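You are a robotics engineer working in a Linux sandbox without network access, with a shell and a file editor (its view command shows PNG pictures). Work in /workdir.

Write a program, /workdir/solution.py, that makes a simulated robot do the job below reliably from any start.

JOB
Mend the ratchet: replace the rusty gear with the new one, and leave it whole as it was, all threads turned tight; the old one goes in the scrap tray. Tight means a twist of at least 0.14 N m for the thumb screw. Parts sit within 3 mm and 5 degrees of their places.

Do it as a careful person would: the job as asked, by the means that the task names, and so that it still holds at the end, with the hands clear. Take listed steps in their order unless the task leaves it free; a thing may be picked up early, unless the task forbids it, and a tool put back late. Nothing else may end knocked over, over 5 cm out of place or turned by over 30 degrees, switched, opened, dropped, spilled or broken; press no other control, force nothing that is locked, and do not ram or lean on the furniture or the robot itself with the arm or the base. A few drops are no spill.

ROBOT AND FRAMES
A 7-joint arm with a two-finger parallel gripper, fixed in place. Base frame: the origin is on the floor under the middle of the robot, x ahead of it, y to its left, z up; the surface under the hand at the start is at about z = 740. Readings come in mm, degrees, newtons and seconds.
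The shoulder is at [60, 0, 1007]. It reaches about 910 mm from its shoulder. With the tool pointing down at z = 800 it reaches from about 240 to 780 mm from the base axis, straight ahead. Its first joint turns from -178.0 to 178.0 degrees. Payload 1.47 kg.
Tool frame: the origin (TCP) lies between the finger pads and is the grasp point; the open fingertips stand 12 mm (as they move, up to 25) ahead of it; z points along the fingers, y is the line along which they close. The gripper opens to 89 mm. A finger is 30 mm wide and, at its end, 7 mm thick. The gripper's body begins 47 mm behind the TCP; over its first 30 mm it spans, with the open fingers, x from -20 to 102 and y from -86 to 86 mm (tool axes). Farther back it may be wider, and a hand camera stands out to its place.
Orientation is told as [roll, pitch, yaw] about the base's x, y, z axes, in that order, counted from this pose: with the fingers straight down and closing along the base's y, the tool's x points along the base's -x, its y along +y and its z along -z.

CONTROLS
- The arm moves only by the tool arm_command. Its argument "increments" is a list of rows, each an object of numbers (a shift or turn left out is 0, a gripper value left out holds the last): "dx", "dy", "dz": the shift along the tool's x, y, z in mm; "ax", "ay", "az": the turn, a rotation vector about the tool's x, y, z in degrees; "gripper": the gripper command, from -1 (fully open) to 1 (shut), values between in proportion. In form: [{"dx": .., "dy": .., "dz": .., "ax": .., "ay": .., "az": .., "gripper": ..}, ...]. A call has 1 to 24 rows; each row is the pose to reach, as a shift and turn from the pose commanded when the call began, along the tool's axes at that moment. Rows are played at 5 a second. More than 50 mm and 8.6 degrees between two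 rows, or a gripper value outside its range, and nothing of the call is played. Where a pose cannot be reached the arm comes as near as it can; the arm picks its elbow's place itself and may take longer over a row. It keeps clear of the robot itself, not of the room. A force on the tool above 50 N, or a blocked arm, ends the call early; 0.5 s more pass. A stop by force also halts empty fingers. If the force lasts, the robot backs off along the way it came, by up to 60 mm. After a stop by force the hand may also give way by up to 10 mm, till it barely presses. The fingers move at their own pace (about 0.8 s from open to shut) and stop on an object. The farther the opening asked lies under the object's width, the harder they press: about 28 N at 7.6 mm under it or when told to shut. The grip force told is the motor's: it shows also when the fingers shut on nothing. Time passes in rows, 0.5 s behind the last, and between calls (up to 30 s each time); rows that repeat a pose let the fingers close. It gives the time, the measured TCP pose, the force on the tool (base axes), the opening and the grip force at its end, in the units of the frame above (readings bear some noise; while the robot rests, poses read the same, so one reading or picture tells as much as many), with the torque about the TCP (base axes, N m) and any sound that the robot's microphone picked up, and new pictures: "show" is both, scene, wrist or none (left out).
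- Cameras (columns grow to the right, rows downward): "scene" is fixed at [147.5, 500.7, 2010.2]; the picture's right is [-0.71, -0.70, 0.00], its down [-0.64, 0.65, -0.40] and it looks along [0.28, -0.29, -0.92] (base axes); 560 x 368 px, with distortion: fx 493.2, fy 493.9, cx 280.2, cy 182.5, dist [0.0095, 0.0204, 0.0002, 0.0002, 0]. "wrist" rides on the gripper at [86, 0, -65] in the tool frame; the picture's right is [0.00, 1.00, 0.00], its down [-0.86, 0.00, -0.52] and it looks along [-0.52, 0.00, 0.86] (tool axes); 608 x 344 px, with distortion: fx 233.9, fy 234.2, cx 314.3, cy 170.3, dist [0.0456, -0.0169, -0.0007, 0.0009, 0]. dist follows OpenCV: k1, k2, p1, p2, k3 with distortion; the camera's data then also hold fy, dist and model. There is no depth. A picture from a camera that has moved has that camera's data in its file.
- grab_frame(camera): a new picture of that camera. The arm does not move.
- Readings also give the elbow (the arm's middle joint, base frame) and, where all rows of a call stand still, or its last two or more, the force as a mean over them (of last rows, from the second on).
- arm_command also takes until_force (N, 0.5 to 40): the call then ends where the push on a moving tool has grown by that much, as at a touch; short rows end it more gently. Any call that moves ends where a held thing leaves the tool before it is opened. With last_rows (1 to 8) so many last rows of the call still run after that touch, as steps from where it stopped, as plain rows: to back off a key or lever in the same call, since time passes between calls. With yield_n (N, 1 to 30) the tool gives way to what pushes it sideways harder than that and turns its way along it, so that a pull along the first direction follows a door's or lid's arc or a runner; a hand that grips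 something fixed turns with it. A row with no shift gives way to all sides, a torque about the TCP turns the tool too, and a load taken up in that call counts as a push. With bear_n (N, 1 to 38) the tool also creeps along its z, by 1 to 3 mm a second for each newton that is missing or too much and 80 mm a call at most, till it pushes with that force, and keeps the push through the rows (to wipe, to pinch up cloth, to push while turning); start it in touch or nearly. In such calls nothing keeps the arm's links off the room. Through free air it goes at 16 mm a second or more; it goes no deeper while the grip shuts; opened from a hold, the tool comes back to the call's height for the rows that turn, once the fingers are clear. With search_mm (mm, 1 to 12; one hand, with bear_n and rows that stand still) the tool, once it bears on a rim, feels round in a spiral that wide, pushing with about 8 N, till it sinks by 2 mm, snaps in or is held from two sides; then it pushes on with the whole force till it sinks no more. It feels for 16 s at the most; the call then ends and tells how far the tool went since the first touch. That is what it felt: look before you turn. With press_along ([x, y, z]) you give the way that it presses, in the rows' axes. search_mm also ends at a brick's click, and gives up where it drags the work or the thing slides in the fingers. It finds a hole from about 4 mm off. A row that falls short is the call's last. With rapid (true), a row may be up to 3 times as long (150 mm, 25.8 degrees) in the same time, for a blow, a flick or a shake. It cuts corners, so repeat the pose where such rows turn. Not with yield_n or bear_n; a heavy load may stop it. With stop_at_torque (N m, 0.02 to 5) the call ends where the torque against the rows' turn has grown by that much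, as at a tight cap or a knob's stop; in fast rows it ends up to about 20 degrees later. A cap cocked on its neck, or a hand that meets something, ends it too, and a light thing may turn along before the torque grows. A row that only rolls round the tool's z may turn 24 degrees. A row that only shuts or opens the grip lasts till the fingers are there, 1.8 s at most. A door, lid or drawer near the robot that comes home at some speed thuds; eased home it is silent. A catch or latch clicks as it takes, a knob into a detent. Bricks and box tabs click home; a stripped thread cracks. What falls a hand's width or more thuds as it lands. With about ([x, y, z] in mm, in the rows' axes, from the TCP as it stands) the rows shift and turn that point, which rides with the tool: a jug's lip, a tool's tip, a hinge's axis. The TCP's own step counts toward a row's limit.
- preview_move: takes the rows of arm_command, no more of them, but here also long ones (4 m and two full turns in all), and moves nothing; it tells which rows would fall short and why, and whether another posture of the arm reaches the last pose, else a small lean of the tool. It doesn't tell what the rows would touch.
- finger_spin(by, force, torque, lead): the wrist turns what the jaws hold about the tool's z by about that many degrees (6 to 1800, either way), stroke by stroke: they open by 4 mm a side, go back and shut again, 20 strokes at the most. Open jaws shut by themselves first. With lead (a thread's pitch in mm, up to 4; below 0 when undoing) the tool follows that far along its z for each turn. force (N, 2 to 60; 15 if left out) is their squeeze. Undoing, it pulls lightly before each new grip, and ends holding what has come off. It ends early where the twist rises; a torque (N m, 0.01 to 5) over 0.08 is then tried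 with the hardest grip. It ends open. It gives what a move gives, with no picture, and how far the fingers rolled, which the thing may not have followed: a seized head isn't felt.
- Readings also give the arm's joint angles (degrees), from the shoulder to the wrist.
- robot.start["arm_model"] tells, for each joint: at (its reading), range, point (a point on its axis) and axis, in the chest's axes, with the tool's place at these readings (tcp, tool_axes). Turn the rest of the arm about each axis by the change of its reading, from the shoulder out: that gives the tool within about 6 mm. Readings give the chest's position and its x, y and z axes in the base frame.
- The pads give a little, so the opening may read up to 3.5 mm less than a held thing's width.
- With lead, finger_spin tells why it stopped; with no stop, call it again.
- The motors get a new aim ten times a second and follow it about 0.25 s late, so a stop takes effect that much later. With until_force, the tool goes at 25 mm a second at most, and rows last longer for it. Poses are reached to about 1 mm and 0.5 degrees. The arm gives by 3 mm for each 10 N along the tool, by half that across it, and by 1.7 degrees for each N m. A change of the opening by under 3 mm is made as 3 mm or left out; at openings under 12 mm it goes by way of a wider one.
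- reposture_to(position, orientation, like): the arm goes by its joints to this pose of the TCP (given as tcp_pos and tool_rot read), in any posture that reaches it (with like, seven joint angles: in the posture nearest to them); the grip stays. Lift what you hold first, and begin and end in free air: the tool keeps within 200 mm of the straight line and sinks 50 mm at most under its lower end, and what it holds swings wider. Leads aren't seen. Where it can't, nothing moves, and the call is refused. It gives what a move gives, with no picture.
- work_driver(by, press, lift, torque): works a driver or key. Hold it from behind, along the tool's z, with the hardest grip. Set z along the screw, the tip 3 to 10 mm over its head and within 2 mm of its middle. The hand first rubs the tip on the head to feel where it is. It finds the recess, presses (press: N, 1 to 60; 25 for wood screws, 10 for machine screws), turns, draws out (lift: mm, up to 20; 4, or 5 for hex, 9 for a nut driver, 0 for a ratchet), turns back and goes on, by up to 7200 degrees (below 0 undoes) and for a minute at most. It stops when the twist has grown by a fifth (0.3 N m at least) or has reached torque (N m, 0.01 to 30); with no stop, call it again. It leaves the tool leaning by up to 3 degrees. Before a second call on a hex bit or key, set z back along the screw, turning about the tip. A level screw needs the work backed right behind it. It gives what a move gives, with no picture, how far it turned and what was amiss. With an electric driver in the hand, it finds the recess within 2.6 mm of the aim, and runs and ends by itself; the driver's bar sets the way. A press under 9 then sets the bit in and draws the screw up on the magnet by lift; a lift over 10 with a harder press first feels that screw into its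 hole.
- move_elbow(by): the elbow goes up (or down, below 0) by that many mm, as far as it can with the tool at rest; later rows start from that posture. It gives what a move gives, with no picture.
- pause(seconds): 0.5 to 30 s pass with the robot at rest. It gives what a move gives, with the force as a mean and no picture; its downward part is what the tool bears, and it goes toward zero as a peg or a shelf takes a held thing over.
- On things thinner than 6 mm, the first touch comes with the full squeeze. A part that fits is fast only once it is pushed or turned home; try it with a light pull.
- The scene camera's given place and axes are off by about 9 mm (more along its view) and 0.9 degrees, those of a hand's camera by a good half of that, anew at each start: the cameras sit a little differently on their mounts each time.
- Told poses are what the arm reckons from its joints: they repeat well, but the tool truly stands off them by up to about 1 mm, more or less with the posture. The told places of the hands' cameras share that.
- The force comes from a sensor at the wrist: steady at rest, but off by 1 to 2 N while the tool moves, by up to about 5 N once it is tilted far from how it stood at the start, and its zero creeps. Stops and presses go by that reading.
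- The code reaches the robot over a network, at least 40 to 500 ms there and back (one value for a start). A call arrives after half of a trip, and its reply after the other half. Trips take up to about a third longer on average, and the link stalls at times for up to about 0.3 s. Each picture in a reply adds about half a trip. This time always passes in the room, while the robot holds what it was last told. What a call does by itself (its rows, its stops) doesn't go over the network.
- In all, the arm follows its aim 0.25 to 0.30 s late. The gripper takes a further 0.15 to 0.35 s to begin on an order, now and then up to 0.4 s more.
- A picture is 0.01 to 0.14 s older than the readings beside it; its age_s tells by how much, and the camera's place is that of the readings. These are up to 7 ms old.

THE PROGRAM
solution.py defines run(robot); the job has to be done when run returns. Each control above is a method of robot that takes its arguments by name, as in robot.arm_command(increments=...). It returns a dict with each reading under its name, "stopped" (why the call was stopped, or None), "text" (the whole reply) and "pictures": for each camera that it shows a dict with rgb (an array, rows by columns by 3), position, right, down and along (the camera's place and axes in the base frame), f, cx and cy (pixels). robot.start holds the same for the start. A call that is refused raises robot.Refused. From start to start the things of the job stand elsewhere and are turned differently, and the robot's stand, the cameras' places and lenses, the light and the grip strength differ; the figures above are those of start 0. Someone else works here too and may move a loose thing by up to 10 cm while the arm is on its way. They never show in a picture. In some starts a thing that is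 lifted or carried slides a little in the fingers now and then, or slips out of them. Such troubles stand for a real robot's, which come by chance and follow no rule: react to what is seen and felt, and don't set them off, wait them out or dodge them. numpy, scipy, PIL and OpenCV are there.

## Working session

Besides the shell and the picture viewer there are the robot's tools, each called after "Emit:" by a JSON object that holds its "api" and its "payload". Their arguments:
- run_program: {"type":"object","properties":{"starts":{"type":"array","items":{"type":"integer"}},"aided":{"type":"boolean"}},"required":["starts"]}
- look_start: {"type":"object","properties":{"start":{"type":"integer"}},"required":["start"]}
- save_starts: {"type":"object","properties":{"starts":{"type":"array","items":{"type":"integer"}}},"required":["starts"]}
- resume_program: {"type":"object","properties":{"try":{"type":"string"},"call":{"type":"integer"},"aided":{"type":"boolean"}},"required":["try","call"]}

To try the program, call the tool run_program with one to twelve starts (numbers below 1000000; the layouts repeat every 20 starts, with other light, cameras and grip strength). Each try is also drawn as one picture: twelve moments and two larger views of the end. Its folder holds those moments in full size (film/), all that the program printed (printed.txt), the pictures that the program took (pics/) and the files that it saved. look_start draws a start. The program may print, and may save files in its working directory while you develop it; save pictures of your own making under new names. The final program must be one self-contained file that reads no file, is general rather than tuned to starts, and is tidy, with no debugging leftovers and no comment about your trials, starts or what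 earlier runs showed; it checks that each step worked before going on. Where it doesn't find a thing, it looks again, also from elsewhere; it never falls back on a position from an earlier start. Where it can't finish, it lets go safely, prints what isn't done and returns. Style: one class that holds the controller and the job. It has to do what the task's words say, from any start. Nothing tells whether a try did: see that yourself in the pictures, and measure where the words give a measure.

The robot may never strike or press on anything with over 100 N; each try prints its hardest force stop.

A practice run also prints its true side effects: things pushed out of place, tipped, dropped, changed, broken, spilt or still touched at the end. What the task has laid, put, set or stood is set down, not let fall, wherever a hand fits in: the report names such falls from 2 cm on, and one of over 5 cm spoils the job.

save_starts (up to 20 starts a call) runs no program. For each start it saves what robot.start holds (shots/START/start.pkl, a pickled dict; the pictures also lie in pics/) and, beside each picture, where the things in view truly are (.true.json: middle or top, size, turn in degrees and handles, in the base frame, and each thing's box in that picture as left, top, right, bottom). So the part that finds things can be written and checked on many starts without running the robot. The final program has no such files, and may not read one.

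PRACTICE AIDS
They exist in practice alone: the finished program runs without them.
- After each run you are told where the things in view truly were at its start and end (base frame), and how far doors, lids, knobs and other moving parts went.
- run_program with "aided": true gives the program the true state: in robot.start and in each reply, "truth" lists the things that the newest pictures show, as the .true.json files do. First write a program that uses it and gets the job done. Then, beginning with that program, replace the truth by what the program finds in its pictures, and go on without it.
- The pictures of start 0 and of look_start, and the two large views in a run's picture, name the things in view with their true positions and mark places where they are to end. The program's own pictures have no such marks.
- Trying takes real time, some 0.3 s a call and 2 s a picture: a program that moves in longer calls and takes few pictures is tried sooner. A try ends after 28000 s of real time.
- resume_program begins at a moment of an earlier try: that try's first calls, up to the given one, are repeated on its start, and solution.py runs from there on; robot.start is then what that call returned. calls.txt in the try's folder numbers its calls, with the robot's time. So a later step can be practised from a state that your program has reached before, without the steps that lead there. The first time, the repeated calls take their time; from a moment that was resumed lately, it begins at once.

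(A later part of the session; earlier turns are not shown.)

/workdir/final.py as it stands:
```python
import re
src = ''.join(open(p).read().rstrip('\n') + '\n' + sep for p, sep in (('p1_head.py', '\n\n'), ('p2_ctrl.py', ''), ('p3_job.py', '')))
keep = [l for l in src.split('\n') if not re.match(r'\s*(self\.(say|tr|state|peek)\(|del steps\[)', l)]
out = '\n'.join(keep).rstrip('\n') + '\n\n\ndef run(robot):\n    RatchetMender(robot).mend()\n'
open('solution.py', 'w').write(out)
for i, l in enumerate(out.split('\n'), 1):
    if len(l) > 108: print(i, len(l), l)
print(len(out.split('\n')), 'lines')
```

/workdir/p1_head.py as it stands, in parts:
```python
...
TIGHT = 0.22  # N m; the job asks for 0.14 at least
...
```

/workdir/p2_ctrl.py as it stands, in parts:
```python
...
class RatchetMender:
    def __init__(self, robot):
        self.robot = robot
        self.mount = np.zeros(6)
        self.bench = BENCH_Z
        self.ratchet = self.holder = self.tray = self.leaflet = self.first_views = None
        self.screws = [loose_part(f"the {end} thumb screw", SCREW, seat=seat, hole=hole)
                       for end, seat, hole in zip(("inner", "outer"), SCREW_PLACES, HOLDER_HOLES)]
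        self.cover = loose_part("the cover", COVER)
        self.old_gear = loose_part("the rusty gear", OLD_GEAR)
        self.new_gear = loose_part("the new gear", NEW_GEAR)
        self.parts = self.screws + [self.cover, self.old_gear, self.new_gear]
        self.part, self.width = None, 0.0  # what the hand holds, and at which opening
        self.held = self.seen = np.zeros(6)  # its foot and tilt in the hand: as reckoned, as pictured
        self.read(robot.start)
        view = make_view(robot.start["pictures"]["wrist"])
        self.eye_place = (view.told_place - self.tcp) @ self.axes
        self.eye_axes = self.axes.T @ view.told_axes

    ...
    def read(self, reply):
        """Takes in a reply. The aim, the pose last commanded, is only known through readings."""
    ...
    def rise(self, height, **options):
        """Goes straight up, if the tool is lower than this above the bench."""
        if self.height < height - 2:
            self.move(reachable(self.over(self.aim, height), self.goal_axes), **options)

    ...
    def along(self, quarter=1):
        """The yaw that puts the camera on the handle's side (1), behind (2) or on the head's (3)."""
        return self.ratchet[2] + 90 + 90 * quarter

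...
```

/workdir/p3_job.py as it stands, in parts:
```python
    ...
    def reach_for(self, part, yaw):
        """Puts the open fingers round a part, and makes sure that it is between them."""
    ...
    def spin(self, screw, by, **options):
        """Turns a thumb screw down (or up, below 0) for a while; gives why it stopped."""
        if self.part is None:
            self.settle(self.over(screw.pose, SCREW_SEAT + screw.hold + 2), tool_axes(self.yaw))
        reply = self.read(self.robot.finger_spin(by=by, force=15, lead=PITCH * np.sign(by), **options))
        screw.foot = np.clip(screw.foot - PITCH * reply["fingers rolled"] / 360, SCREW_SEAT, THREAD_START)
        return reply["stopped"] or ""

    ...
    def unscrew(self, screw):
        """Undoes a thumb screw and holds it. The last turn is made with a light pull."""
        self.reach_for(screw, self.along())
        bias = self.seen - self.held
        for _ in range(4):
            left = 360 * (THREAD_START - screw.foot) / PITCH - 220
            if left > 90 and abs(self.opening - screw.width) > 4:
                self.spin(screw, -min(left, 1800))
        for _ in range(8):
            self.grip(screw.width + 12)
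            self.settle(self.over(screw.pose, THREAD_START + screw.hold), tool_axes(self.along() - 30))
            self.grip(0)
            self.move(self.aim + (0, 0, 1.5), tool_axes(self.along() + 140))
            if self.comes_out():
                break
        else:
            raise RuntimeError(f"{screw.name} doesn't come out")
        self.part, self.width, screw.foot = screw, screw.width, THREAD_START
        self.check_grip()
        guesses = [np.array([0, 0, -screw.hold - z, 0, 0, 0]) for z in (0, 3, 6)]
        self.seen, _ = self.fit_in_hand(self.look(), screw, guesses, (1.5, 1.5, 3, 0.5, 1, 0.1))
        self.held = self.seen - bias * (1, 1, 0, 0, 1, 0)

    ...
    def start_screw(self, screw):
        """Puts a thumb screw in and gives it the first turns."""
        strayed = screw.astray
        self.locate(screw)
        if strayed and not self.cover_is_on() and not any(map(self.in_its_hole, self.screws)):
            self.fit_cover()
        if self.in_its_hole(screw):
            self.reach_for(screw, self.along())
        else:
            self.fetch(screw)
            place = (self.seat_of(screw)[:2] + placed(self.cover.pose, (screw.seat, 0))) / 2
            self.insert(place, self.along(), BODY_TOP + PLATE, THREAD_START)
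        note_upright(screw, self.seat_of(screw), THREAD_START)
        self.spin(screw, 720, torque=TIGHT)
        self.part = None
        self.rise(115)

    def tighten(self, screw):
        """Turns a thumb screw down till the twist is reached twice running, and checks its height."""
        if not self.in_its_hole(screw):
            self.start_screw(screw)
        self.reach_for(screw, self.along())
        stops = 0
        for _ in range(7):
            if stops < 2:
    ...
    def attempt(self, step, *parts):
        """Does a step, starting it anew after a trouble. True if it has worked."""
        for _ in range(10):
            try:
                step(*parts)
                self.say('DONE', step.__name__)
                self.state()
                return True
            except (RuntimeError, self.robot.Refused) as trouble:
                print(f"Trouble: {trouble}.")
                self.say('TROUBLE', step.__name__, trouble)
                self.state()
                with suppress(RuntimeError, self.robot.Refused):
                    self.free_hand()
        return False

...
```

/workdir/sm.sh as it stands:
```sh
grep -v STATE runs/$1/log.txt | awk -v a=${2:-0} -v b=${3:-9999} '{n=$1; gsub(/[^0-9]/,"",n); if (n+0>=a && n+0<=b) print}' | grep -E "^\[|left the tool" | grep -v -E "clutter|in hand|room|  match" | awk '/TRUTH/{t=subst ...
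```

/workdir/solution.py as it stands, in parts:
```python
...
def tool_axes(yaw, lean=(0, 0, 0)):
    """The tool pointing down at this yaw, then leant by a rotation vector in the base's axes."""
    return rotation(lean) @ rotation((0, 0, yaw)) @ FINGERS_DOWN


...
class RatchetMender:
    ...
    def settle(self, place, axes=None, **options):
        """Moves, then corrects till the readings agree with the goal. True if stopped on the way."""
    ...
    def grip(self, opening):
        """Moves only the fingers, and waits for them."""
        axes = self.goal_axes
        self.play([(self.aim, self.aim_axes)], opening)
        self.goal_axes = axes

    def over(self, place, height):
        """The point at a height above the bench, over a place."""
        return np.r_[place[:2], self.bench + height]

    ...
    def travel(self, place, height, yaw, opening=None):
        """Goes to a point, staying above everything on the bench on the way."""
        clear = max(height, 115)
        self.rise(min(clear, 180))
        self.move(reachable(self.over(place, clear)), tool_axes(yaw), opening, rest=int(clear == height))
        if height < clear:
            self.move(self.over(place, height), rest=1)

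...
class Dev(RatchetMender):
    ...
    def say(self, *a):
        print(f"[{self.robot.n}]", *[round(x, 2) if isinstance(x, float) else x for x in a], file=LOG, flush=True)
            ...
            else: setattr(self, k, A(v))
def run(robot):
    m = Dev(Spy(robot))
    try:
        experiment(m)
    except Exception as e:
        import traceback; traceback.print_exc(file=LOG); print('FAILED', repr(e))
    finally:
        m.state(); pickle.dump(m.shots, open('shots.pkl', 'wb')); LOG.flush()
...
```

Emit:
{"api": "run_program", "payload": {"starts": [76,80,94,99,83,84,86,87], "aided": true}}

```text
start 76: the program ran to its end; ended at 2064 s after 798 calls; force stops 0; side effects: none; picture: runs/030_start76/film.png
truly, at the start (base frame, mm): new gear middle [729.0, 158.0, 767.0], turned -12.0 degrees; cover plate middle [630.0, 83.0, 785.0], turned -90.0 degrees; thumb screw middle [630.0, 132.0, 791.0], turned -90.0 degrees; thumb screw middle [630.0, 38.0, 791.0], turned -90.0 degrees; rusty gear middle [630.0, 90.0, 786.0], turned -90.0 degrees; scrap tray top [637.0, 273.0, 744.0], turned -178.0 degrees; ratchet body middle [630.0, -83.0, 765.0], turned -90.0 degrees
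truly, at the end (base frame, mm): new gear middle [630.0, 89.0, 786.0], turned 90.0 degrees; cover plate middle [630.0, 82.0, 785.0], turned -90.0 degrees; thumb screw middle [630.0, 132.0, 791.0], turned -172.0 degrees; thumb screw middle [630.0, 38.0, 791.0], turned 139.0 degrees; rusty gear middle [638.0, 269.0, 771.0], turned -90.0 degrees; scrap tray top [637.0, 273.0, 744.0], turned -178.0 degrees; ratchet body middle [630.0, -84.0, 765.0], turned -90.0 degrees; ratchet leaflet middle [887.0, 113.0, 873.0], turned -90.0 degrees; scrap tray middle [637.0, 273.0, 752.0], turned -178.0 degrees
Trouble: the inner thumb screw isn't in the fingers.
Trouble: the new gear isn't in the fingers.
Trouble: the cover isn't in the fingers.
Trouble: the cover isn't in the fingers.
Trouble: the inner thumb screw isn't in the fingers.
Trouble: the inner thumb screw isn't in the fingers.
Trouble: the outer thumb screw isn't in the fingers.
The ratchet is mended.

start 80: the program ran to its end; ended at 2271 s after 857 calls; force stops 0; side effects: none; picture: runs/030_start80/film.png
truly, at the start (base frame, mm): new gear middle [524.0, 116.0, 767.0], turned 5.0 degrees; cover plate middle [630.0, 183.0, 785.0], turned -90.0 degrees; thumb screw middle [630.0, 232.0, 791.0], turned -90.0 degrees; thumb screw middle [630.0, 138.0, 791.0], turned -90.0 degrees; rusty gear middle [630.0, 190.0, 786.0], turned -90.0 degrees; scrap tray top [462.0, 342.0, 744.0], turned 152.0 degrees; ratchet body middle [630.0, 17.0, 765.0], turned -90.0 degrees; ratchet leaflet middle [826.0, 39.0, 873.0], turned -92.0 degrees
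truly, at the end (base frame, mm): new gear middle [630.0, 189.0, 786.0], turned -89.0 degrees; cover plate middle [629.0, 182.0, 785.0], turned -90.0 degrees; thumb screw middle [629.0, 232.0, 791.0], turned -152.0 degrees; thumb screw middle [629.0, 138.0, 791.0], turned 56.0 degrees; rusty gear middle [461.0, 340.0, 771.0], turned -89.0 degrees; scrap tray top [462.0, 342.0, 744.0], turned 152.0 degrees; ratchet body middle [630.0, 16.0, 765.0], turned -90.0 degrees; ratchet leaflet middle [826.0, 39.0, 873.0], turned -92.0 degrees; scrap tray middle [462.0, 342.0, 752.0], turned 152.0 degrees
Trouble: the inner thumb screw isn't in the fingers.
Trouble: the new gear isn't in the fingers.
Trouble: the cover isn't in the fingers.
Trouble: the inner thumb screw isn't in the fingers.
Trouble: the outer thumb screw isn't in the fingers.
The ratchet is mended.

start 94: the program ran to its end; ended at 2744 s after 1141 calls; force stops 0; side effects: none; picture: runs/030_start94/film.png
truly, at the start (base frame, mm): new gear middle [546.0, -70.0, 767.0], turned -109.0 degrees; cover plate middle [680.0, -118.0, 785.0], turned -90.0 degrees; thumb screw middle [680.0, -68.0, 791.0], turned -90.0 degrees; thumb screw middle [680.0, -162.0, 791.0], turned -90.0 degrees; rusty gear middle [680.0, -110.0, 786.0], turned -90.0 degrees; scrap tray top [730.0, 90.0, 744.0], turned -90.0 degrees; yellow t-shirt middle [723.0, 329.0, 772.0], its own corners (two of the hem, then the upper outer ends) [[644.0, 325.0, 741.0], [716.0, 333.0, 741.0], [772.0, 231.0, 741.0], [668.0, 406.0, 741.0]], the middle of its top edge [807.0, 307.0, 745.0], 20% lying open; scrap tray middle [730.0, 90.0, 752.0], turned -90.0 degrees
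truly, at the end (base frame, mm): new gear middle [680.0, -111.0, 786.0], turned -1.0 degrees; cover plate middle [680.0, -118.0, 785.0], turned -90.0 degrees; thumb screw middle [680.0, -68.0, 791.0], turned -82.0 degrees; thumb screw middle [680.0, -162.0, 791.0], turned -155.0 degrees; rusty gear middle [730.0, 88.0, 771.0], turned -90.0 degrees; scrap tray top [730.0, 90.0, 744.0], turned -90.0 degrees; ratchet body middle [680.0, -284.0, 765.0], turned -90.0 degrees; ratchet leaflet middle [874.0, -243.0, 873.0], turned -93.0 degrees; scrap tray middle [730.0, 90.0, 752.0], turned -90.0 degrees
Trouble: the inner thumb screw isn't in the fingers.
Trouble: the inner thumb screw isn't as it was seen.
Trouble: the inner thumb screw doesn't stand in the holder.
Trouble: the new gear isn't in the fingers.
Trouble: the cover isn't in the fingers.
Trouble: the inner thumb screw isn't in the fingers.
Trouble: the inner thumb screw isn't in the fingers.
Trouble: the inner thumb screw isn't in the fingers.
Trouble: the outer thumb screw isn't in the fingers.
The ratchet is mended.

start 99: the program ran to its end; ended at 2103 s after 825 calls; force stops 0; side effects: none; picture: runs/030_start99/film.png
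truly, at the start (base frame, mm): new gear middle [426.0, -314.0, 767.0], turned 145.0 degrees; cover plate middle [504.0, -458.0, 785.0], turned -135.0 degrees; thumb screw middle [539.0, -423.0, 791.0], turned -135.0 degrees; thumb screw middle [472.0, -489.0, 791.0], turned -135.0 degrees; rusty gear middle [509.0, -453.0, 786.0], turned -135.0 degrees; scrap tray top [640.0, -339.0, 744.0], turned 83.0 degrees
truly, at the end (base frame, mm): new gear middle [509.0, -452.0, 786.0], turned -45.0 degrees; cover plate middle [504.0, -458.0, 785.0], turned -135.0 degrees; thumb screw middle [539.0, -423.0, 791.0], turned -132.0 degrees; thumb screw middle [472.0, -489.0, 791.0], turned 104.0 degrees; rusty gear middle [639.0, -342.0, 771.0], turned -135.0 degrees; scrap tray top [640.0, -339.0, 744.0], turned 83.0 degrees; ratchet body middle [386.0, -575.0, 765.0], turned -135.0 degrees; ratchet leaflet middle [556.0, -733.0, 873.0], turned -138.0 degrees; scrap tray middle [640.0, -339.0, 752.0], turned 83.0 degrees
Trouble: the inner thumb screw isn't in the fingers.
Trouble: the new gear isn't in the fingers.
Trouble: the cover isn't in the fingers.
Trouble: the inner thumb screw isn't in the fingers.
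Trouble: the inner thumb screw isn't in the fingers.
Trouble: the outer thumb screw isn't in the fingers.
Trouble: the outer thumb screw isn't in the fingers.
Trouble: the outer thumb screw isn't in the fingers.
The ratchet is mended.

start 83: the program ran to its end; ended at 5100 s after 1727 calls; force stops 0; side effects: none; picture: runs/030_start83/film.png
truly, at the start (base frame, mm): new gear middle [504.0, 154.0, 767.0], turned 48.0 degrees; cover plate middle [630.0, 83.0, 785.0], turned -90.0 degrees; thumb screw middle [630.0, 132.0, 791.0], turned -90.0 degrees; thumb screw middle [630.0, 38.0, 791.0], turned -90.0 degrees; rusty gear middle [630.0, 90.0, 786.0], turned -90.0 degrees; scrap tray top [680.0, 290.0, 744.0], turned -90.0 degrees; ratchet body middle [630.0, -83.0, 765.0], turned -90.0 degrees
truly, at the end (base frame, mm): new gear middle [629.0, 90.0, 786.0], turned 90.0 degrees; cover plate middle [495.0, 41.0, 747.0], turned -91.0 degrees; thumb screw middle [515.0, -75.0, 768.0], turned -140.0 degrees; rusty gear middle [680.0, 289.0, 771.0], turned -90.0 degrees; scrap tray top [680.0, 290.0, 744.0], turned -90.0 degrees; ratchet body middle [630.0, -83.0, 765.0], turned -90.0 degrees; scrap tray middle [680.0, 290.0, 752.0], turned -90.0 degrees; ratchet leaflet middle [875.0, -40.0, 873.0], turned -88.0 degrees
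Trouble: the inner thumb screw isn't in the fingers.
Trouble: the new gear isn't in the fingers.
Trouble: the cover isn't in the fingers.
Trouble: the cover isn't in the fingers.
Trouble: the cover isn't in the fingers.
Trouble: the cover isn't in the fingers.
Trouble: the cover isn't in the fingers.
Trouble: the cover isn't in the fingers.
Trouble: the cover isn't in the fingers.
Trouble: the cover isn't in the fingers.
Trouble: the cover isn't in the fingers.
Trouble: the cover isn't in the fingers.
Not done: putting the cover on; putting in the inner thumb screw; putting in the outer thumb screw; tightening the outer thumb screw; tightening the inner thumb screw.

start 84: the program ran to its end; ended at 2228 s after 815 calls; force stops 0; side effects: none; picture: runs/030_start84/film.png
truly, at the start (base frame, mm): new gear middle [718.0, 36.0, 767.0], turned -22.0 degrees; cover plate middle [630.0, 83.0, 785.0], turned -90.0 degrees; thumb screw middle [630.0, 132.0, 791.0], turned -90.0 degrees; thumb screw middle [630.0, 38.0, 791.0], turned -90.0 degrees; rusty gear middle [630.0, 90.0, 786.0], turned -90.0 degrees; scrap tray top [680.0, 290.0, 744.0], turned -90.0 degrees; ratchet body middle [630.0, -83.0, 765.0], turned -90.0 degrees
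truly, at the end (base frame, mm): new gear middle [630.0, 90.0, 786.0], turned -91.0 degrees; cover plate middle [630.0, 83.0, 785.0], turned -89.0 degrees; thumb screw middle [629.0, 132.0, 791.0], turned -93.0 degrees; thumb screw middle [630.0, 38.0, 791.0], turned 10.0 degrees; rusty gear middle [680.0, 289.0, 771.0], turned -90.0 degrees; scrap tray top [680.0, 290.0, 744.0], turned -90.0 degrees; ratchet body middle [630.0, -84.0, 765.0], turned -90.0 degrees; ratchet leaflet middle [870.0, -31.0, 873.0], turned -90.0 degrees; scrap tray middle [680.0, 290.0, 752.0], turned -90.0 degrees
Trouble: the inner thumb screw isn't in the fingers.
Trouble: the new gear isn't in the fingers.
Trouble: the cover isn't in the fingers.
Trouble: the inner thumb screw isn't in the fingers.
Trouble: the outer thumb screw isn't in the fingers.
The ratchet is mended.

start 86: the program ran to its end; ended at 2856 s after 1006 calls; force stops 0; side effects: none; picture: runs/030_start86/film.png
truly, at the start (base frame, mm): new gear middle [519.0, 190.0, 767.0], turned 131.0 degrees; cover plate middle [630.0, 33.0, 785.0], turned -90.0 degrees; thumb screw middle [630.0, 82.0, 791.0], turned -90.0 degrees; thumb screw middle [630.0, -12.0, 791.0], turned -90.0 degrees; rusty gear middle [630.0, 40.0, 786.0], turned -90.0 degrees; scrap tray top [680.0, 240.0, 744.0], turned -90.0 degrees; ratchet body middle [630.0, -133.0, 765.0], turned -90.0 degrees
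truly, at the end (base frame, mm): new gear middle [630.0, 39.0, 786.0], turned -180.0 degrees; cover plate middle [630.0, 32.0, 785.0], turned -90.0 degrees; thumb screw middle [630.0, 82.0, 791.0], turned -79.0 degrees; thumb screw middle [630.0, -12.0, 791.0], turned 153.0 degrees; rusty gear middle [679.0, 239.0, 771.0], turned -90.0 degrees; scrap tray top [680.0, 240.0, 744.0], turned -90.0 degrees; ratchet body middle [630.0, -134.0, 765.0], turned -90.0 degrees; ratchet leaflet middle [876.0, -54.0, 873.0], turned -92.0 degrees; scrap tray middle [680.0, 240.0, 752.0], turned -90.0 degrees
Trouble: the inner thumb screw isn't in the fingers.
Trouble: the new gear isn't in the fingers.
Trouble: the new gear isn't in the fingers.
Trouble: the cover isn't in the fingers.
Trouble: the inner thumb screw isn't in the fingers.
Trouble: the inner thumb screw isn't in the fingers.
Trouble: the outer thumb screw isn't in the fingers.
The ratchet is mended.

start 87: the program ran to its end; ended at 1861 s after 715 calls; force stops 0; side effects: none; picture: runs/030_start87/film.png
truly, at the start (base frame, mm): new gear middle [503.0, 244.0, 767.0], turned -126.0 degrees; cover plate middle [630.0, 83.0, 785.0], turned -90.0 degrees; thumb screw middle [630.0, 132.0, 791.0], turned -90.0 degrees; thumb screw middle [630.0, 38.0, 791.0], turned -90.0 degrees; rusty gear middle [630.0, 90.0, 786.0], turned -90.0 degrees; scrap tray top [680.0, 290.0, 744.0], turned -90.0 degrees; ratchet body middle [630.0, -83.0, 765.0], turned -90.0 degrees; scrap tray middle [680.0, 290.0, 752.0], turned -90.0 degrees
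truly, at the end (base frame, mm): new gear middle [630.0, 91.0, 786.0], turned -89.0 degrees; cover plate middle [630.0, 83.0, 785.0], turned -90.0 degrees; thumb screw middle [630.0, 132.0, 791.0], turned -77.0 degrees; thumb screw middle [630.0, 38.0, 791.0], turned -53.0 degrees; rusty gear middle [680.0, 289.0, 771.0], turned -90.0 degrees; scrap tray top [680.0, 290.0, 744.0], turned -90.0 degrees; ratchet body middle [630.0, -83.0, 765.0], turned -90.0 degrees; ratchet leaflet middle [866.0, -51.0, 873.0], turned -88.0 degrees; scrap tray middle [680.0, 290.0, 752.0], turned -90.0 degrees
Trouble: the inner thumb screw isn't in the fingers.
Trouble: the new gear isn't in the fingers.
Trouble: the cover isn't in the fingers.
Trouble: the cover isn't as it was seen.
Trouble: the inner thumb screw isn't in the fingers.
Trouble: the outer thumb screw isn't in the fingers.
The ratchet is mended.
```

```bash
cd /workdir && grep -n -E "TROUBLE|DROP" runs/030_start83/log.txt | cut -c1-100; sh sm.sh 030_start83 440 720 170 | head -70
```

```text
169:[136] DROP the inner thumb screw 0.73
170:[136] TROUBLE take_out the inner thumb screw isn't in the fingers
320:[254] DROP the new gear 1.05
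321:[254] TROUBLE fit_new_gear the new gear isn't in the fingers
386:[304] DROP the cover 0.94
387:[304] TROUBLE fit_cover the cover isn't in the fingers
517:[464] TROUBLE fit_cover the cover isn't in the fingers
644:[621] TROUBLE fit_cover the cover isn't in the fingers
770:[777] TROUBLE fit_cover the cover isn't in the fingers
897:[934] TROUBLE fit_cover the cover isn't in the fingers
1027:[1094] TROUBLE fit_cover the cover isn't in the fingers
1153:[1250] TROUBLE fit_cover the cover isn't in the fingers
1280:[1407] TROUBLE fit_cover the cover isn't in the fingers
1407:[1564] TROUBLE fit_cover the cover isn't in the fingers
1534:[1721] TROUBLE fit_cover the cover isn't in the fingers
[444] study [ 101. -153.] 0.31 [476.52  39.33 748.07] 13.85
[455] study [0. 0.] 0.35 [630.78  81.63 776.11] 17.99
[455]     cover plate [([481, 41, 747], -92, 180)]
[464] TROUBLE fit_cover the cover isn't in the fingers
[477] study [  41.32 -148.21] 0.54 [480.98  48.92 749.51] 0.53
[487] leads [  41.32 -148.21] [([  53., -147.]), ([   7., -147.]), ([  31., -187.]), ([  31., -107.]), ([  83., -113.]), ([  97., -157.]), ([ -29., -105.]), ([ -63., -135
[494] study [  53. -147.] 0.53 [480.96  48.81 749.64] 1.49
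[502] study [   7. -147.] 0.43 [480.69  49.17 744.33] 6.22
[510] study [  31. -187.] 0.32 [481.32  52.03 745.47] 12.2
[518] study [  31. -107.] 0.44 [480.71  49.07 749.02] 1.45
[529] study [  83. -113.] 0.52 [480.92  49.12 749.38] 1.33
[537] study [  97. -157.] 0.32 [479.42  43.96 748.19] 16.28
[545] study [ -29. -105.] 0.22 [542.14 118.48 787.18] 21.42
[553] study [ -63. -135.] 0.22 [530.88 137.12 790.85] 21.86
[561] study [-17. -41.] 0 [630.68  89.65 769.61] 21.18
[572] study [63. -3.] 0.34 [620.73  68.03 775.03] 4.43
[580] study [13. 33.] 0 [628.24  90.93 769.58] 5.05
[588] study [-67.  15.] 0.3 [630.48 119.45 780.59] 20.99
[596] study [ 167. -115.] 0.3 [516.99 -75.67 762.39] 24.02
[607] study [ 19. -13.] 0 [629.29  90.27 771.91] 1.08
[615] study [0. 0.] 0 [629.12  89.17 770.48] 3.34
[621] TROUBLE fit_cover the cover isn't in the fingers
[622]     cover plate [([487, 41, 747], -91, 180)]
[634] study [  41.57 -147.78] 0.51 [487.35  48.55 749.66] 0.74
[644] leads [  41.57 -147.78] [([  55., -143.]), ([   9., -143.]), ([  33., -183.]), ([  33., -103.]), ([  79., -103.]), ([ 101., -145.]), ([ -27., -103.]), ([ -61., -133
[651] study [  55. -143.] 0.53 [487.29  48.48 749.46] 0.83
[659] study [   9. -143.] 0.56 [487.29  48.49 748.97] 2.04
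[667] study [  33. -183.] 0.49 [487.33  48.44 749.6 ] 0.36
[678] study [  33. -103.] 0.51 [487.23  48.77 748.77] 1.86
[686] study [  79. -103.] 0.53 [487.16  48.8  749.34] 1.77
[694] study [ 101. -145.] 0.33 [483.16  40.13 750.62] 1.44
[702] study [ -27. -103.] 0.29 [565.41 126.55 792.14] 20.8
[710] study [ -61. -133.] 0.18 [532.51 139.36 788.18] 22.47
```

```bash
cd /workdir && python3 - <<'E'
def sub(path, old, new, n=1):
    s = open(path).read()
    assert s.count(old) == n, (path, old, s.count(old))
    open(path, 'w').write(s.replace(old, new))
P1,P2,P3='p1_head.py','p2_ctrl.py','p3_job.py'
sub(P3, '''        self.spin(screw, 720, torque=TIGHT)
        self.part = None
        self.rise(115)
''', '''        self.spin(screw, 720, torque=TIGHT)
        self.part = None
        self.say('started', self.rise_of(screw))
        self.rise_of(screw)

    def rise_of(self, screw):
        """Makes sure that a thumb screw is in its hole; gives how much higher it is than reckoned."""
        self.reach_for(screw, self.along())
        self.rise(115)
        return (self.seen - self.held)[2]
'''.replace("        self.say('started', self.rise_of(screw))\n", ""))
sub(P3, '''        self.reach_for(screw, self.along())
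        proud = (self.seen - self.held)[2]
        self.say('seated', self.seen - self.held)
        self.rise(115)
''', '''        proud = self.inspect(screw)
        self.say('seated', self.seen - self.held)
''')
sub(P3, "rise_of", "inspect", 2)
sub(P3, "            except (RuntimeError, self.robot.Refused) as trouble:", "            except self.troubles as trouble:")
sub(P3, "suppress(RuntimeError, self.robot.Refused)", "suppress(*self.troubles)", 2)
sub(P2, '''        self.robot = robot
''', '''        self.robot = robot
        self.troubles = (RuntimeError, ValueError, cv2.error, robot.Refused)
''')
E
python3 final.py && python3 -c "import solution" && sed -n '/def start_screw/,/def attempt/p' solution.py
```

```text
1445 lines
    def start_screw(self, screw):
        """Puts a thumb screw in and gives it the first turns."""
        strayed = screw.astray
        self.locate(screw)
        if strayed and not self.cover_is_on() and not any(map(self.in_its_hole, self.screws)):
            self.fit_cover()
        if self.in_its_hole(screw):
            self.reach_for(screw, self.along())
        else:
            self.fetch(screw)
            place = (self.seat_of(screw)[:2] + placed(self.cover.pose, (screw.seat, 0))) / 2
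            self.insert(place, self.along(), BODY_TOP + PLATE, THREAD_START)
        note_upright(screw, self.seat_of(screw), THREAD_START)
        self.spin(screw, 720, torque=TIGHT)
        self.part = None
        self.inspect(screw)

    def inspect(self, screw):
        """Makes sure that a thumb screw is in its hole; gives how much higher it is than reckoned."""
        self.reach_for(screw, self.along())
        self.rise(115)
        return (self.seen - self.held)[2]

    def tighten(self, screw):
        """Turns a thumb screw down till the twist is reached twice running, and checks its height."""
        if not self.in_its_hole(screw):
            self.start_screw(screw)
        self.reach_for(screw, self.along())
        stops = 0
        for _ in range(7):
            if stops < 2:
                stop = self.spin(screw, 360 if stops else 1800, torque=TIGHT)
                stops = stops + 1 if "torque asked" in stop or "too hard" in stop else 0
        screw.foot = SCREW_SEAT
        proud = self.inspect(screw)
        if proud > 1.5:
            screw.foot += proud
            self.take_out(screw)
        if proud > 1.5 or stops < 2:
            raise RuntimeError(f"{screw.name} doesn't come tight on the cover")

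    def attempt(self, step, *parts):
```

Emit:
{"api": "run_program", "payload": {"starts": [112,113,114,115,116,117,118,119,120,121,122,123]}}

```text
start 112: the program ran to its end; ended at 1137 s after 333 calls; force stops 0; side effects: none; picture: runs/031_start112/film.png
truly, at the start (base frame, mm): new gear middle [549.0, 211.0, 767.0], turned 146.0 degrees; cover plate middle [630.0, -17.0, 785.0], turned -90.0 degrees; thumb screw middle [630.0, 32.0, 791.0], turned -90.0 degrees; thumb screw middle [630.0, -62.0, 791.0], turned -90.0 degrees; rusty gear middle [630.0, -10.0, 786.0], turned -90.0 degrees; scrap tray top [680.0, 190.0, 744.0], turned -90.0 degrees; scrap tray middle [680.0, 190.0, 752.0], turned -90.0 degrees
truly, at the end (base frame, mm): new gear middle [630.0, -10.0, 786.0], turned 180.0 degrees; cover plate middle [630.0, -17.0, 785.0], turned -90.0 degrees; thumb screw middle [630.0, 32.0, 791.0], turned -180.0 degrees; thumb screw middle [630.0, -62.0, 791.0], turned 175.0 degrees; rusty gear middle [681.0, 185.0, 771.0], turned -90.0 degrees; scrap tray top [680.0, 190.0, 744.0], turned -90.0 degrees; ratchet body middle [630.0, -183.0, 765.0], turned -90.0 degrees; ratchet leaflet middle [855.0, -162.0, 873.0], turned -86.0 degrees; scrap tray middle [680.0, 190.0, 752.0], turned -90.0 degrees
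The ratchet is mended.

start 113: the program ran to its end; ended at 1221 s after 377 calls; force stops 0; side effects: none; picture: runs/031_start113/film.png
truly, at the start (base frame, mm): new gear middle [485.0, 332.0, 767.0], turned -117.0 degrees; cover plate middle [630.0, 83.0, 785.0], turned -90.0 degrees; thumb screw middle [630.0, 132.0, 791.0], turned -90.0 degrees; thumb screw middle [630.0, 38.0, 791.0], turned -90.0 degrees; rusty gear middle [630.0, 90.0, 786.0], turned -90.0 degrees; scrap tray top [658.0, 250.0, 744.0], turned 72.0 degrees
truly, at the end (base frame, mm): new gear middle [630.0, 89.0, 786.0], turned -90.0 degrees; cover plate middle [630.0, 82.0, 785.0], turned -90.0 degrees; thumb screw middle [629.0, 132.0, 791.0], turned 142.0 degrees; thumb screw middle [629.0, 38.0, 791.0], turned -174.0 degrees; rusty gear middle [657.0, 248.0, 771.0], turned -90.0 degrees; scrap tray top [658.0, 250.0, 744.0], turned 72.0 degrees; ratchet body middle [630.0, -84.0, 765.0], turned -90.0 degrees; ratchet leaflet middle [869.0, 0.0, 873.0], turned -86.0 degrees; scrap tray middle [658.0, 250.0, 752.0], turned 72.0 degrees
Trouble: the outer thumb screw isn't in the fingers.
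The ratchet is mended.

start 114: the program ran to its end; ended at 1148 s after 358 calls; force stops 0; side effects: none; picture: runs/031_start114/film.png
truly, at the start (base frame, mm): new gear middle [546.0, -70.0, 767.0], turned -109.0 degrees; cover plate middle [680.0, -117.0, 785.0], turned -90.0 degrees; thumb screw middle [680.0, -68.0, 791.0], turned -90.0 degrees; thumb screw middle [680.0, -162.0, 791.0], turned -90.0 degrees; rusty gear middle [680.0, -110.0, 786.0], turned -90.0 degrees; scrap tray top [730.0, 90.0, 744.0], turned -90.0 degrees; yellow t-shirt middle [723.0, 330.0, 772.0], its own corners (two of the hem, then the upper outer ends) [[644.0, 325.0, 741.0], [716.0, 334.0, 741.0], [772.0, 231.0, 741.0], [668.0, 406.0, 741.0]], the middle of its top edge [806.0, 307.0, 745.0], 20% lying open; scrap tray middle [730.0, 90.0, 752.0], turned -90.0 degrees; knurled nut middle [565.0, 620.0, 756.0], turned -90.0 degrees; brass hub middle [630.0, 595.0, 754.0], turned -15.0 degrees
truly, at the end (base frame, mm): new gear middle [680.0, -110.0, 786.0], turned -90.0 degrees; cover plate middle [680.0, -118.0, 785.0], turned -90.0 degrees; thumb screw middle [680.0, -68.0, 791.0], turned 163.0 degrees; thumb screw middle [680.0, -162.0, 791.0], turned 157.0 degrees; rusty gear middle [730.0, 90.0, 771.0], turned -90.0 degrees; scrap tray top [730.0, 90.0, 744.0], turned -90.0 degrees; ratchet body middle [680.0, -283.0, 765.0], turned -90.0 degrees; ratchet leaflet middle [874.0, -242.0, 873.0], turned -93.0 degrees; scrap tray middle [730.0, 90.0, 752.0], turned -90.0 degrees
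Trouble: the cover isn't in the fingers.
The ratchet is mended.

start 115: the program ran to its end; ended at 1076 s after 335 calls; force stops 0; side effects: none; picture: runs/031_start115/film.png
truly, at the start (base frame, mm): new gear middle [527.0, 282.0, 767.0], turned -63.0 degrees; cover plate middle [680.0, 83.0, 785.0], turned -90.0 degrees; thumb screw middle [680.0, 132.0, 791.0], turned -90.0 degrees; thumb screw middle [680.0, 38.0, 791.0], turned -90.0 degrees; rusty gear middle [680.0, 90.0, 786.0], turned -90.0 degrees; scrap tray top [707.0, 254.0, 744.0], turned -116.0 degrees
truly, at the end (base frame, mm): new gear middle [679.0, 90.0, 786.0], turned -90.0 degrees; cover plate middle [679.0, 83.0, 785.0], turned -90.0 degrees; thumb screw middle [679.0, 132.0, 791.0], turned -177.0 degrees; thumb screw middle [679.0, 38.0, 791.0], turned 176.0 degrees; rusty gear middle [707.0, 250.0, 771.0], turned -90.0 degrees; scrap tray top [707.0, 254.0, 744.0], turned -116.0 degrees; ratchet body middle [680.0, -83.0, 765.0], turned -90.0 degrees; ratchet leaflet middle [924.0, 50.0, 873.0], turned -89.0 degrees; scrap tray middle [707.0, 254.0, 752.0], turned -116.0 degrees
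The ratchet is mended.

start 116: the program ran to its end; ended at 1063 s after 317 calls; force stops 0; side effects: none; picture: runs/031_start116/film.png
truly, at the start (base frame, mm): new gear middle [729.0, 158.0, 767.0], turned -12.0 degrees; cover plate middle [630.0, 83.0, 785.0], turned -90.0 degrees; thumb screw middle [630.0, 132.0, 791.0], turned -90.0 degrees; thumb screw middle [630.0, 38.0, 791.0], turned -90.0 degrees; rusty gear middle [630.0, 90.0, 786.0], turned -90.0 degrees; scrap tray top [637.0, 273.0, 744.0], turned -178.0 degrees; scrap tray middle [637.0, 273.0, 752.0], turned -178.0 degrees; yellow t-shirt middle [673.0, 530.0, 772.0], its own corners (two of the hem, then the upper outer ends) [[594.0, 525.0, 741.0], [666.0, 534.0, 741.0], [722.0, 431.0, 741.0], [618.0, 606.0, 741.0]], the middle of its top edge [756.0, 507.0, 745.0], 20% lying open
truly, at the end (base frame, mm): new gear middle [630.0, 90.0, 786.0], turned 1.0 degrees; cover plate middle [630.0, 82.0, 785.0], turned -90.0 degrees; thumb screw middle [630.0, 132.0, 791.0], turned -167.0 degrees; thumb screw middle [630.0, 38.0, 791.0], turned -174.0 degrees; rusty gear middle [637.0, 268.0, 771.0], turned -90.0 degrees; scrap tray top [637.0, 273.0, 744.0], turned -178.0 degrees; ratchet body middle [630.0, -84.0, 765.0], turned -90.0 degrees; ratchet leaflet middle [882.0, 113.0, 873.0], turned -90.0 degrees; scrap tray middle [637.0, 273.0, 752.0], turned -178.0 degrees
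The ratchet is mended.

start 117: the program ran to its end; ended at 1069 s after 316 calls; force stops 0; side effects: none; picture: runs/031_start117/film.png
truly, at the start (base frame, mm): new gear middle [466.0, 127.0, 767.0], turned 29.0 degrees; cover plate middle [630.0, 83.0, 785.0], turned -90.0 degrees; thumb screw middle [630.0, 132.0, 791.0], turned -90.0 degrees; thumb screw middle [630.0, 38.0, 791.0], turned -90.0 degrees; rusty gear middle [630.0, 90.0, 786.0], turned -90.0 degrees; scrap tray top [680.0, 290.0, 744.0], turned -90.0 degrees; ratchet body middle [630.0, -83.0, 765.0], turned -90.0 degrees; ratchet leaflet middle [819.0, -34.0, 873.0], turned -95.0 degrees
truly, at the end (base frame, mm): new gear middle [629.0, 89.0, 786.0], turned 0.0 degrees; cover plate middle [629.0, 82.0, 785.0], turned -90.0 degrees; thumb screw middle [629.0, 132.0, 791.0], turned -170.0 degrees; thumb screw middle [629.0, 38.0, 791.0], turned -173.0 degrees; rusty gear middle [680.0, 289.0, 771.0], turned -90.0 degrees; scrap tray top [680.0, 290.0, 744.0], turned -90.0 degrees; ratchet body middle [630.0, -84.0, 765.0], turned -90.0 degrees; ratchet leaflet middle [819.0, -34.0, 873.0], turned -95.0 degrees; scrap tray middle [680.0, 290.0, 752.0], turned -90.0 degrees
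The ratchet is mended.

start 118: the program ran to its end; ended at 1075 s after 320 calls; force stops 0; side effects: none; picture: runs/031_start118/film.png
truly, at the start (base frame, mm): new gear middle [462.0, 275.0, 767.0], turned 174.0 degrees; cover plate middle [630.0, 83.0, 785.0], turned -90.0 degrees; thumb screw middle [630.0, 132.0, 791.0], turned -90.0 degrees; thumb screw middle [630.0, 38.0, 791.0], turned -90.0 degrees; rusty gear middle [630.0, 90.0, 786.0], turned -90.0 degrees; scrap tray top [680.0, 232.0, 744.0], turned -6.0 degrees; scrap tray middle [680.0, 232.0, 752.0], turned -6.0 degrees; yellow t-shirt middle [673.0, 530.0, 772.0], its own corners (two of the hem, then the upper outer ends) [[594.0, 525.0, 741.0], [666.0, 534.0, 741.0], [722.0, 431.0, 741.0], [618.0, 606.0, 741.0]], the middle of its top edge [756.0, 507.0, 745.0], 20% lying open
truly, at the end (base frame, mm): new gear middle [630.0, 89.0, 786.0], turned -180.0 degrees; cover plate middle [630.0, 82.0, 785.0], turned -90.0 degrees; thumb screw middle [630.0, 132.0, 791.0], turned -167.0 degrees; thumb screw middle [630.0, 38.0, 791.0], turned -174.0 degrees; rusty gear middle [680.0, 232.0, 771.0], turned -90.0 degrees; scrap tray top [680.0, 232.0, 744.0], turned -6.0 degrees; ratchet body middle [630.0, -84.0, 765.0], turned -90.0 degrees; ratchet leaflet middle [875.0, 40.0, 873.0], turned -90.0 degrees; scrap tray middle [680.0, 232.0, 752.0], turned -6.0 degrees
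The ratchet is mended.

start 119: the program ran to its end; ended at 1178 s after 339 calls; force stops 0; side effects: none; picture: runs/031_start119/film.png
truly, at the start (base frame, mm): new gear middle [426.0, -314.0, 767.0], turned 145.0 degrees; cover plate middle [504.0, -458.0, 785.0], turned -135.0 degrees; thumb screw middle [539.0, -423.0, 791.0], turned -135.0 degrees; thumb screw middle [472.0, -489.0, 791.0], turned -135.0 degrees; rusty gear middle [509.0, -453.0, 786.0], turned -135.0 degrees; scrap tray top [640.0, -339.0, 744.0], turned 83.0 degrees; scrap tray middle [640.0, -339.0, 752.0], turned 83.0 degrees
truly, at the end (base frame, mm): new gear middle [508.0, -453.0, 786.0], turned 135.0 degrees; cover plate middle [503.0, -458.0, 785.0], turned -136.0 degrees; thumb screw middle [538.0, -423.0, 791.0], turned 127.0 degrees; thumb screw middle [472.0, -489.0, 791.0], turned 122.0 degrees; rusty gear middle [639.0, -342.0, 771.0], turned -135.0 degrees; scrap tray top [640.0, -339.0, 744.0], turned 83.0 degrees; ratchet body middle [386.0, -575.0, 765.0], turned -135.0 degrees; ratchet leaflet middle [556.0, -733.0, 873.0], turned -138.0 degrees; scrap tray middle [640.0, -339.0, 752.0], turned 83.0 degrees
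The ratchet is mended.

start 120: the program ran to its end; ended at 1109 s after 334 calls; force stops 0; side effects: none; picture: runs/031_start120/film.png
truly, at the start (base frame, mm): new gear middle [524.0, 116.0, 767.0], turned 5.0 degrees; cover plate middle [630.0, 183.0, 785.0], turned -90.0 degrees; thumb screw middle [630.0, 232.0, 791.0], turned -90.0 degrees; thumb screw middle [630.0, 138.0, 791.0], turned -90.0 degrees; rusty gear middle [630.0, 190.0, 786.0], turned -90.0 degrees; scrap tray top [462.0, 342.0, 744.0], turned 152.0 degrees; scrap tray middle [462.0, 342.0, 752.0], turned 152.0 degrees
truly, at the end (base frame, mm): new gear middle [629.0, 189.0, 786.0], turned 0.0 degrees; cover plate middle [629.0, 182.0, 785.0], turned -90.0 degrees; thumb screw middle [629.0, 232.0, 791.0], turned -1.0 degrees; thumb screw middle [630.0, 138.0, 791.0], turned -161.0 degrees; rusty gear middle [461.0, 340.0, 771.0], turned -90.0 degrees; scrap tray top [462.0, 342.0, 744.0], turned 152.0 degrees; ratchet body middle [630.0, 16.0, 765.0], turned -90.0 degrees; ratchet leaflet middle [826.0, 39.0, 873.0], turned -92.0 degrees; scrap tray middle [462.0, 342.0, 752.0], turned 152.0 degrees
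The ratchet is mended.

start 121: the program ran to its end; ended at 1241 s after 358 calls; force stops 0; side effects: none; picture: runs/031_start121/film.png
truly, at the start (base frame, mm): new gear middle [484.0, 71.0, 767.0], turned 70.0 degrees; cover plate middle [680.0, -67.0, 785.0], turned -90.0 degrees; thumb screw middle [680.0, -18.0, 791.0], turned -90.0 degrees; thumb screw middle [680.0, -112.0, 791.0], turned -90.0 degrees; rusty gear middle [680.0, -60.0, 786.0], turned -90.0 degrees; scrap tray top [730.0, 140.0, 744.0], turned -90.0 degrees; scrap tray middle [730.0, 140.0, 752.0], turned -90.0 degrees; ratchet body middle [680.0, -233.0, 765.0], turned -90.0 degrees
truly, at the end (base frame, mm): new gear middle [680.0, -60.0, 786.0], turned 90.0 degrees; cover plate middle [680.0, -67.0, 785.0], turned -90.0 degrees; thumb screw middle [679.0, -18.0, 791.0], turned 173.0 degrees; thumb screw middle [680.0, -112.0, 791.0], turned 146.0 degrees; rusty gear middle [730.0, 143.0, 771.0], turned -89.0 degrees; scrap tray top [730.0, 140.0, 744.0], turned -90.0 degrees; ratchet body middle [680.0, -233.0, 765.0], turned -90.0 degrees; ratchet leaflet middle [872.0, -170.0, 873.0], turned -91.0 degrees; scrap tray middle [730.0, 140.0, 752.0], turned -90.0 degrees
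Trouble: the cover's holes aren't over the threads.
The ratchet is mended.

start 122: the program ran to its end; ended at 1075 s after 318 calls; force stops 0; side effects: none; picture: runs/031_start122/film.png
truly, at the start (base frame, mm): new gear middle [469.0, 134.0, 767.0], turned -24.0 degrees; cover plate middle [680.0, 32.0, 785.0], turned -90.0 degrees; thumb screw middle [680.0, 82.0, 791.0], turned -90.0 degrees; thumb screw middle [680.0, -12.0, 791.0], turned -90.0 degrees; rusty gear middle [680.0, 40.0, 786.0], turned -90.0 degrees; scrap tray top [692.0, 228.0, 744.0], turned -64.0 degrees; ratchet body middle [680.0, -133.0, 765.0], turned -90.0 degrees
truly, at the end (base frame, mm): new gear middle [680.0, 39.0, 786.0], turned 0.0 degrees; cover plate middle [680.0, 32.0, 785.0], turned -90.0 degrees; thumb screw middle [680.0, 81.0, 791.0], turned -178.0 degrees; thumb screw middle [680.0, -13.0, 791.0], turned -177.0 degrees; rusty gear middle [693.0, 226.0, 771.0], turned -90.0 degrees; scrap tray top [692.0, 228.0, 744.0], turned -64.0 degrees; ratchet body middle [680.0, -134.0, 765.0], turned -90.0 degrees; ratchet leaflet middle [884.0, -134.0, 873.0], turned -86.0 degrees; scrap tray middle [692.0, 228.0, 752.0], turned -64.0 degrees
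The ratchet is mended.

start 123: the program ran to its end; ended at 1166 s after 339 calls; force stops 0; side effects: none; picture: runs/031_start123/film.png
truly, at the start (base frame, mm): new gear middle [504.0, 154.0, 767.0], turned 48.0 degrees; cover plate middle [630.0, 83.0, 785.0], turned -90.0 degrees; thumb screw middle [630.0, 132.0, 791.0], turned -90.0 degrees; thumb screw middle [630.0, 38.0, 791.0], turned -90.0 degrees; rusty gear middle [630.0, 90.0, 786.0], turned -90.0 degrees; scrap tray top [680.0, 290.0, 744.0], turned -90.0 degrees; ratchet body middle [630.0, -83.0, 765.0], turned -90.0 degrees
truly, at the end (base frame, mm): new gear middle [630.0, 89.0, 786.0], turned 90.0 degrees; cover plate middle [630.0, 82.0, 785.0], turned -90.0 degrees; thumb screw middle [630.0, 132.0, 791.0], turned -165.0 degrees; thumb screw middle [630.0, 38.0, 791.0], turned -171.0 degrees; rusty gear middle [680.0, 289.0, 771.0], turned -90.0 degrees; scrap tray top [680.0, 290.0, 744.0], turned -90.0 degrees; ratchet body middle [630.0, -84.0, 765.0], turned -90.0 degrees; ratchet leaflet middle [875.0, -40.0, 873.0], turned -88.0 degrees; scrap tray middle [680.0, 290.0, 752.0], turned -90.0 degrees
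The ratchet is mended.
```

```bash
cd /workdir && cp solution.py final_031.py && for s in 120 113 121 119; do tail -1 runs/031_start$s/calls.txt; done && cat > probe.py <<'E'


def run(robot):
    start = dict(robot.start, pictures=robot.grab_frame(camera="wrist")["pictures"])
    class R:
        Refused = robot.Refused
        def __getattr__(s, n): return start if n == "start" else getattr(robot, n)
    m = RatchetMender(R())
    def screws():
        return [t for t in robot.grab_frame(camera="wrist")["truth"] if t["name"] == "thumb screw" and "centre" in t]
    yaw = m.yaw
    for t in screws():
        place = np.array(t["centre"], float)
        m.travel(place, 115, yaw, 38)
        m.settle(m.over(place, 83), tool_axes(yaw))
        zero = robot.pause(seconds=1)["wrist_torque"][2]
        m.grip(0)
        twists = []
        for k in range(14):
            m.read(robot.arm_command(increments=[dict(az=0.6, gripper=1.0), dict(az=0.6)]))
            twists.append(round(m.now["wrist_torque"][2] - zero, 3))
            if abs(twists[-1]) > 0.155:
                break
        m.grip(38); m.rise(200)
        after = min(screws(), key=lambda u: np.linalg.norm(np.array(u["centre"]) - place))
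        print("screw", t["centre"], "turn before", t["yaw"], "after", after["yaw"], "twists", twists)
E
python3 - <<'E'
s=open('/workdir/final_031.py').read()
s=s[:s.index('\n\ndef run(robot)')]
open('/workdir/solution.py','w').write(s+open('/workdir/probe.py').read())
E
python3 -c "import solution"
```

```text
334 1108.5 s arm_command
377 1221.0 s arm_command
358 1240.3 s arm_command
339 1178.0 s arm_command
```

Emit:
{"api": "resume_program", "payload": {"try": "031_start120", "call": 334, "aided": true}}

```text
start 120: the program ran to its end; ended at 1137 s after 26 calls; force stops 0; side effects: none; picture: runs/032_start120/film.png
truly, at the start (base frame, mm): new gear middle [524.0, 116.0, 767.0], turned 5.0 degrees; cover plate middle [630.0, 183.0, 785.0], turned -90.0 degrees; thumb screw middle [630.0, 232.0, 791.0], turned -90.0 degrees; thumb screw middle [630.0, 138.0, 791.0], turned -90.0 degrees; rusty gear middle [630.0, 190.0, 786.0], turned -90.0 degrees; scrap tray top [462.0, 342.0, 744.0], turned 152.0 degrees; scrap tray middle [462.0, 342.0, 752.0], turned 152.0 degrees
truly, at the end (base frame, mm): new gear middle [629.0, 189.0, 786.0], turned 0.0 degrees; cover plate middle [629.0, 182.0, 785.0], turned -90.0 degrees; thumb screw middle [629.0, 232.0, 791.0], turned -2.0 degrees; thumb screw middle [629.0, 138.0, 791.0], turned -162.0 degrees; rusty gear middle [461.0, 340.0, 771.0], turned -90.0 degrees; scrap tray top [462.0, 342.0, 744.0], turned 152.0 degrees; ratchet body middle [630.0, 16.0, 765.0], turned -90.0 degrees; ratchet leaflet middle [826.0, 39.0, 873.0], turned -92.0 degrees; scrap tray middle [462.0, 342.0, 752.0], turned 152.0 degrees
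screw [629.0, 232.0, 791.0] turn before -1.0 after -2.0 twists [0.15, 0.15, 0.13, 0.15, 0.17]
screw [630.0, 138.0, 791.0] turn before -161.0 after -162.0 twists [0.13, 0.15, 0.13, 0.15, 0.19]
```

Emit:
{"api": "resume_program", "payload": {"try": "031_start113", "call": 377, "aided": true}}

```text
start 113: the program ran to its end; ended at 1273 s after 41 calls; force stops 0; side effects: none; picture: runs/033_start113/film.png
truly, at the start (base frame, mm): new gear middle [485.0, 332.0, 767.0], turned -117.0 degrees; cover plate middle [630.0, 83.0, 785.0], turned -90.0 degrees; thumb screw middle [630.0, 132.0, 791.0], turned -90.0 degrees; thumb screw middle [630.0, 38.0, 791.0], turned -90.0 degrees; rusty gear middle [630.0, 90.0, 786.0], turned -90.0 degrees; scrap tray top [658.0, 250.0, 744.0], turned 72.0 degrees
truly, at the end (base frame, mm): new gear middle [630.0, 89.0, 786.0], turned -90.0 degrees; cover plate middle [630.0, 82.0, 785.0], turned -90.0 degrees; thumb screw middle [629.0, 132.0, 791.0], turned 141.0 degrees; thumb screw middle [629.0, 38.0, 791.0], turned -175.0 degrees; rusty gear middle [657.0, 248.0, 771.0], turned -90.0 degrees; scrap tray top [658.0, 250.0, 744.0], turned 72.0 degrees; ratchet body middle [630.0, -84.0, 765.0], turned -90.0 degrees; ratchet leaflet middle [869.0, 0.0, 873.0], turned -86.0 degrees; scrap tray middle [658.0, 250.0, 752.0], turned 72.0 degrees
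screw [629.0, 132.0, 791.0] turn before 142.0 after 141.0 twists [0.04, 0.12, 0.12, 0.13, 0.12, 0.13, 0.12, 0.13, 0.14, 0.17]
screw [629.0, 38.0, 791.0] turn before -174.0 after -175.0 twists [0.11, 0.08, 0.11, 0.1, 0.13, 0.12, 0.14, 0.12, 0.12, 0.13, 0.13, 0.19]
```

```bash
cd /workdir && cat > probe2.py <<'E'


def run(robot):
    start = dict(robot.start, pictures=robot.grab_frame(camera="wrist")["pictures"])
    class R:
        Refused = robot.Refused
        def __getattr__(s, n): return start if n == "start" else getattr(robot, n)
    m = RatchetMender(R())
    def screws():
        return [t for t in robot.grab_frame(camera="wrist")["truth"] if t["name"] == "thumb screw" and "centre" in t]
    yaw = m.yaw
    for t in screws():
        place = np.array(t["centre"], float)
        turn = lambda: min(screws(), key=lambda u: np.linalg.norm(np.array(u["centre"]) - place))["yaw"]
        m.travel(place, 115, yaw, 38)
        m.settle(m.over(place, 83), tool_axes(yaw))
        zero = robot.pause(seconds=1)["wrist_torque"][2]
        m.grip(0)
        for name, az, n in (("undo", -4, 12), ("do up", 4, 20)):
            out = []
            for k in range(n):
                m.read(robot.arm_command(increments=[dict(az=az / 2), dict(az=az), dict(az=az), dict(az=az)]))
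                out.append((int(turn()), round(m.now["wrist_torque"][2] - zero, 2)))
                if az > 0 and abs(out[-1][1]) > 0.24:
                    break
            print(t["centre"], "left at", t["yaw"], name, out)
        m.grip(38); m.rise(200)
E
python3 - <<'E'
s=open('/workdir/final_031.py').read()
s=s[:s.index('\n\ndef run(robot)')]
open('/workdir/solution.py','w').write(s+open('/workdir/probe2.py').read())
E
python3 -c "import solution"
```

```text
(no output)
```

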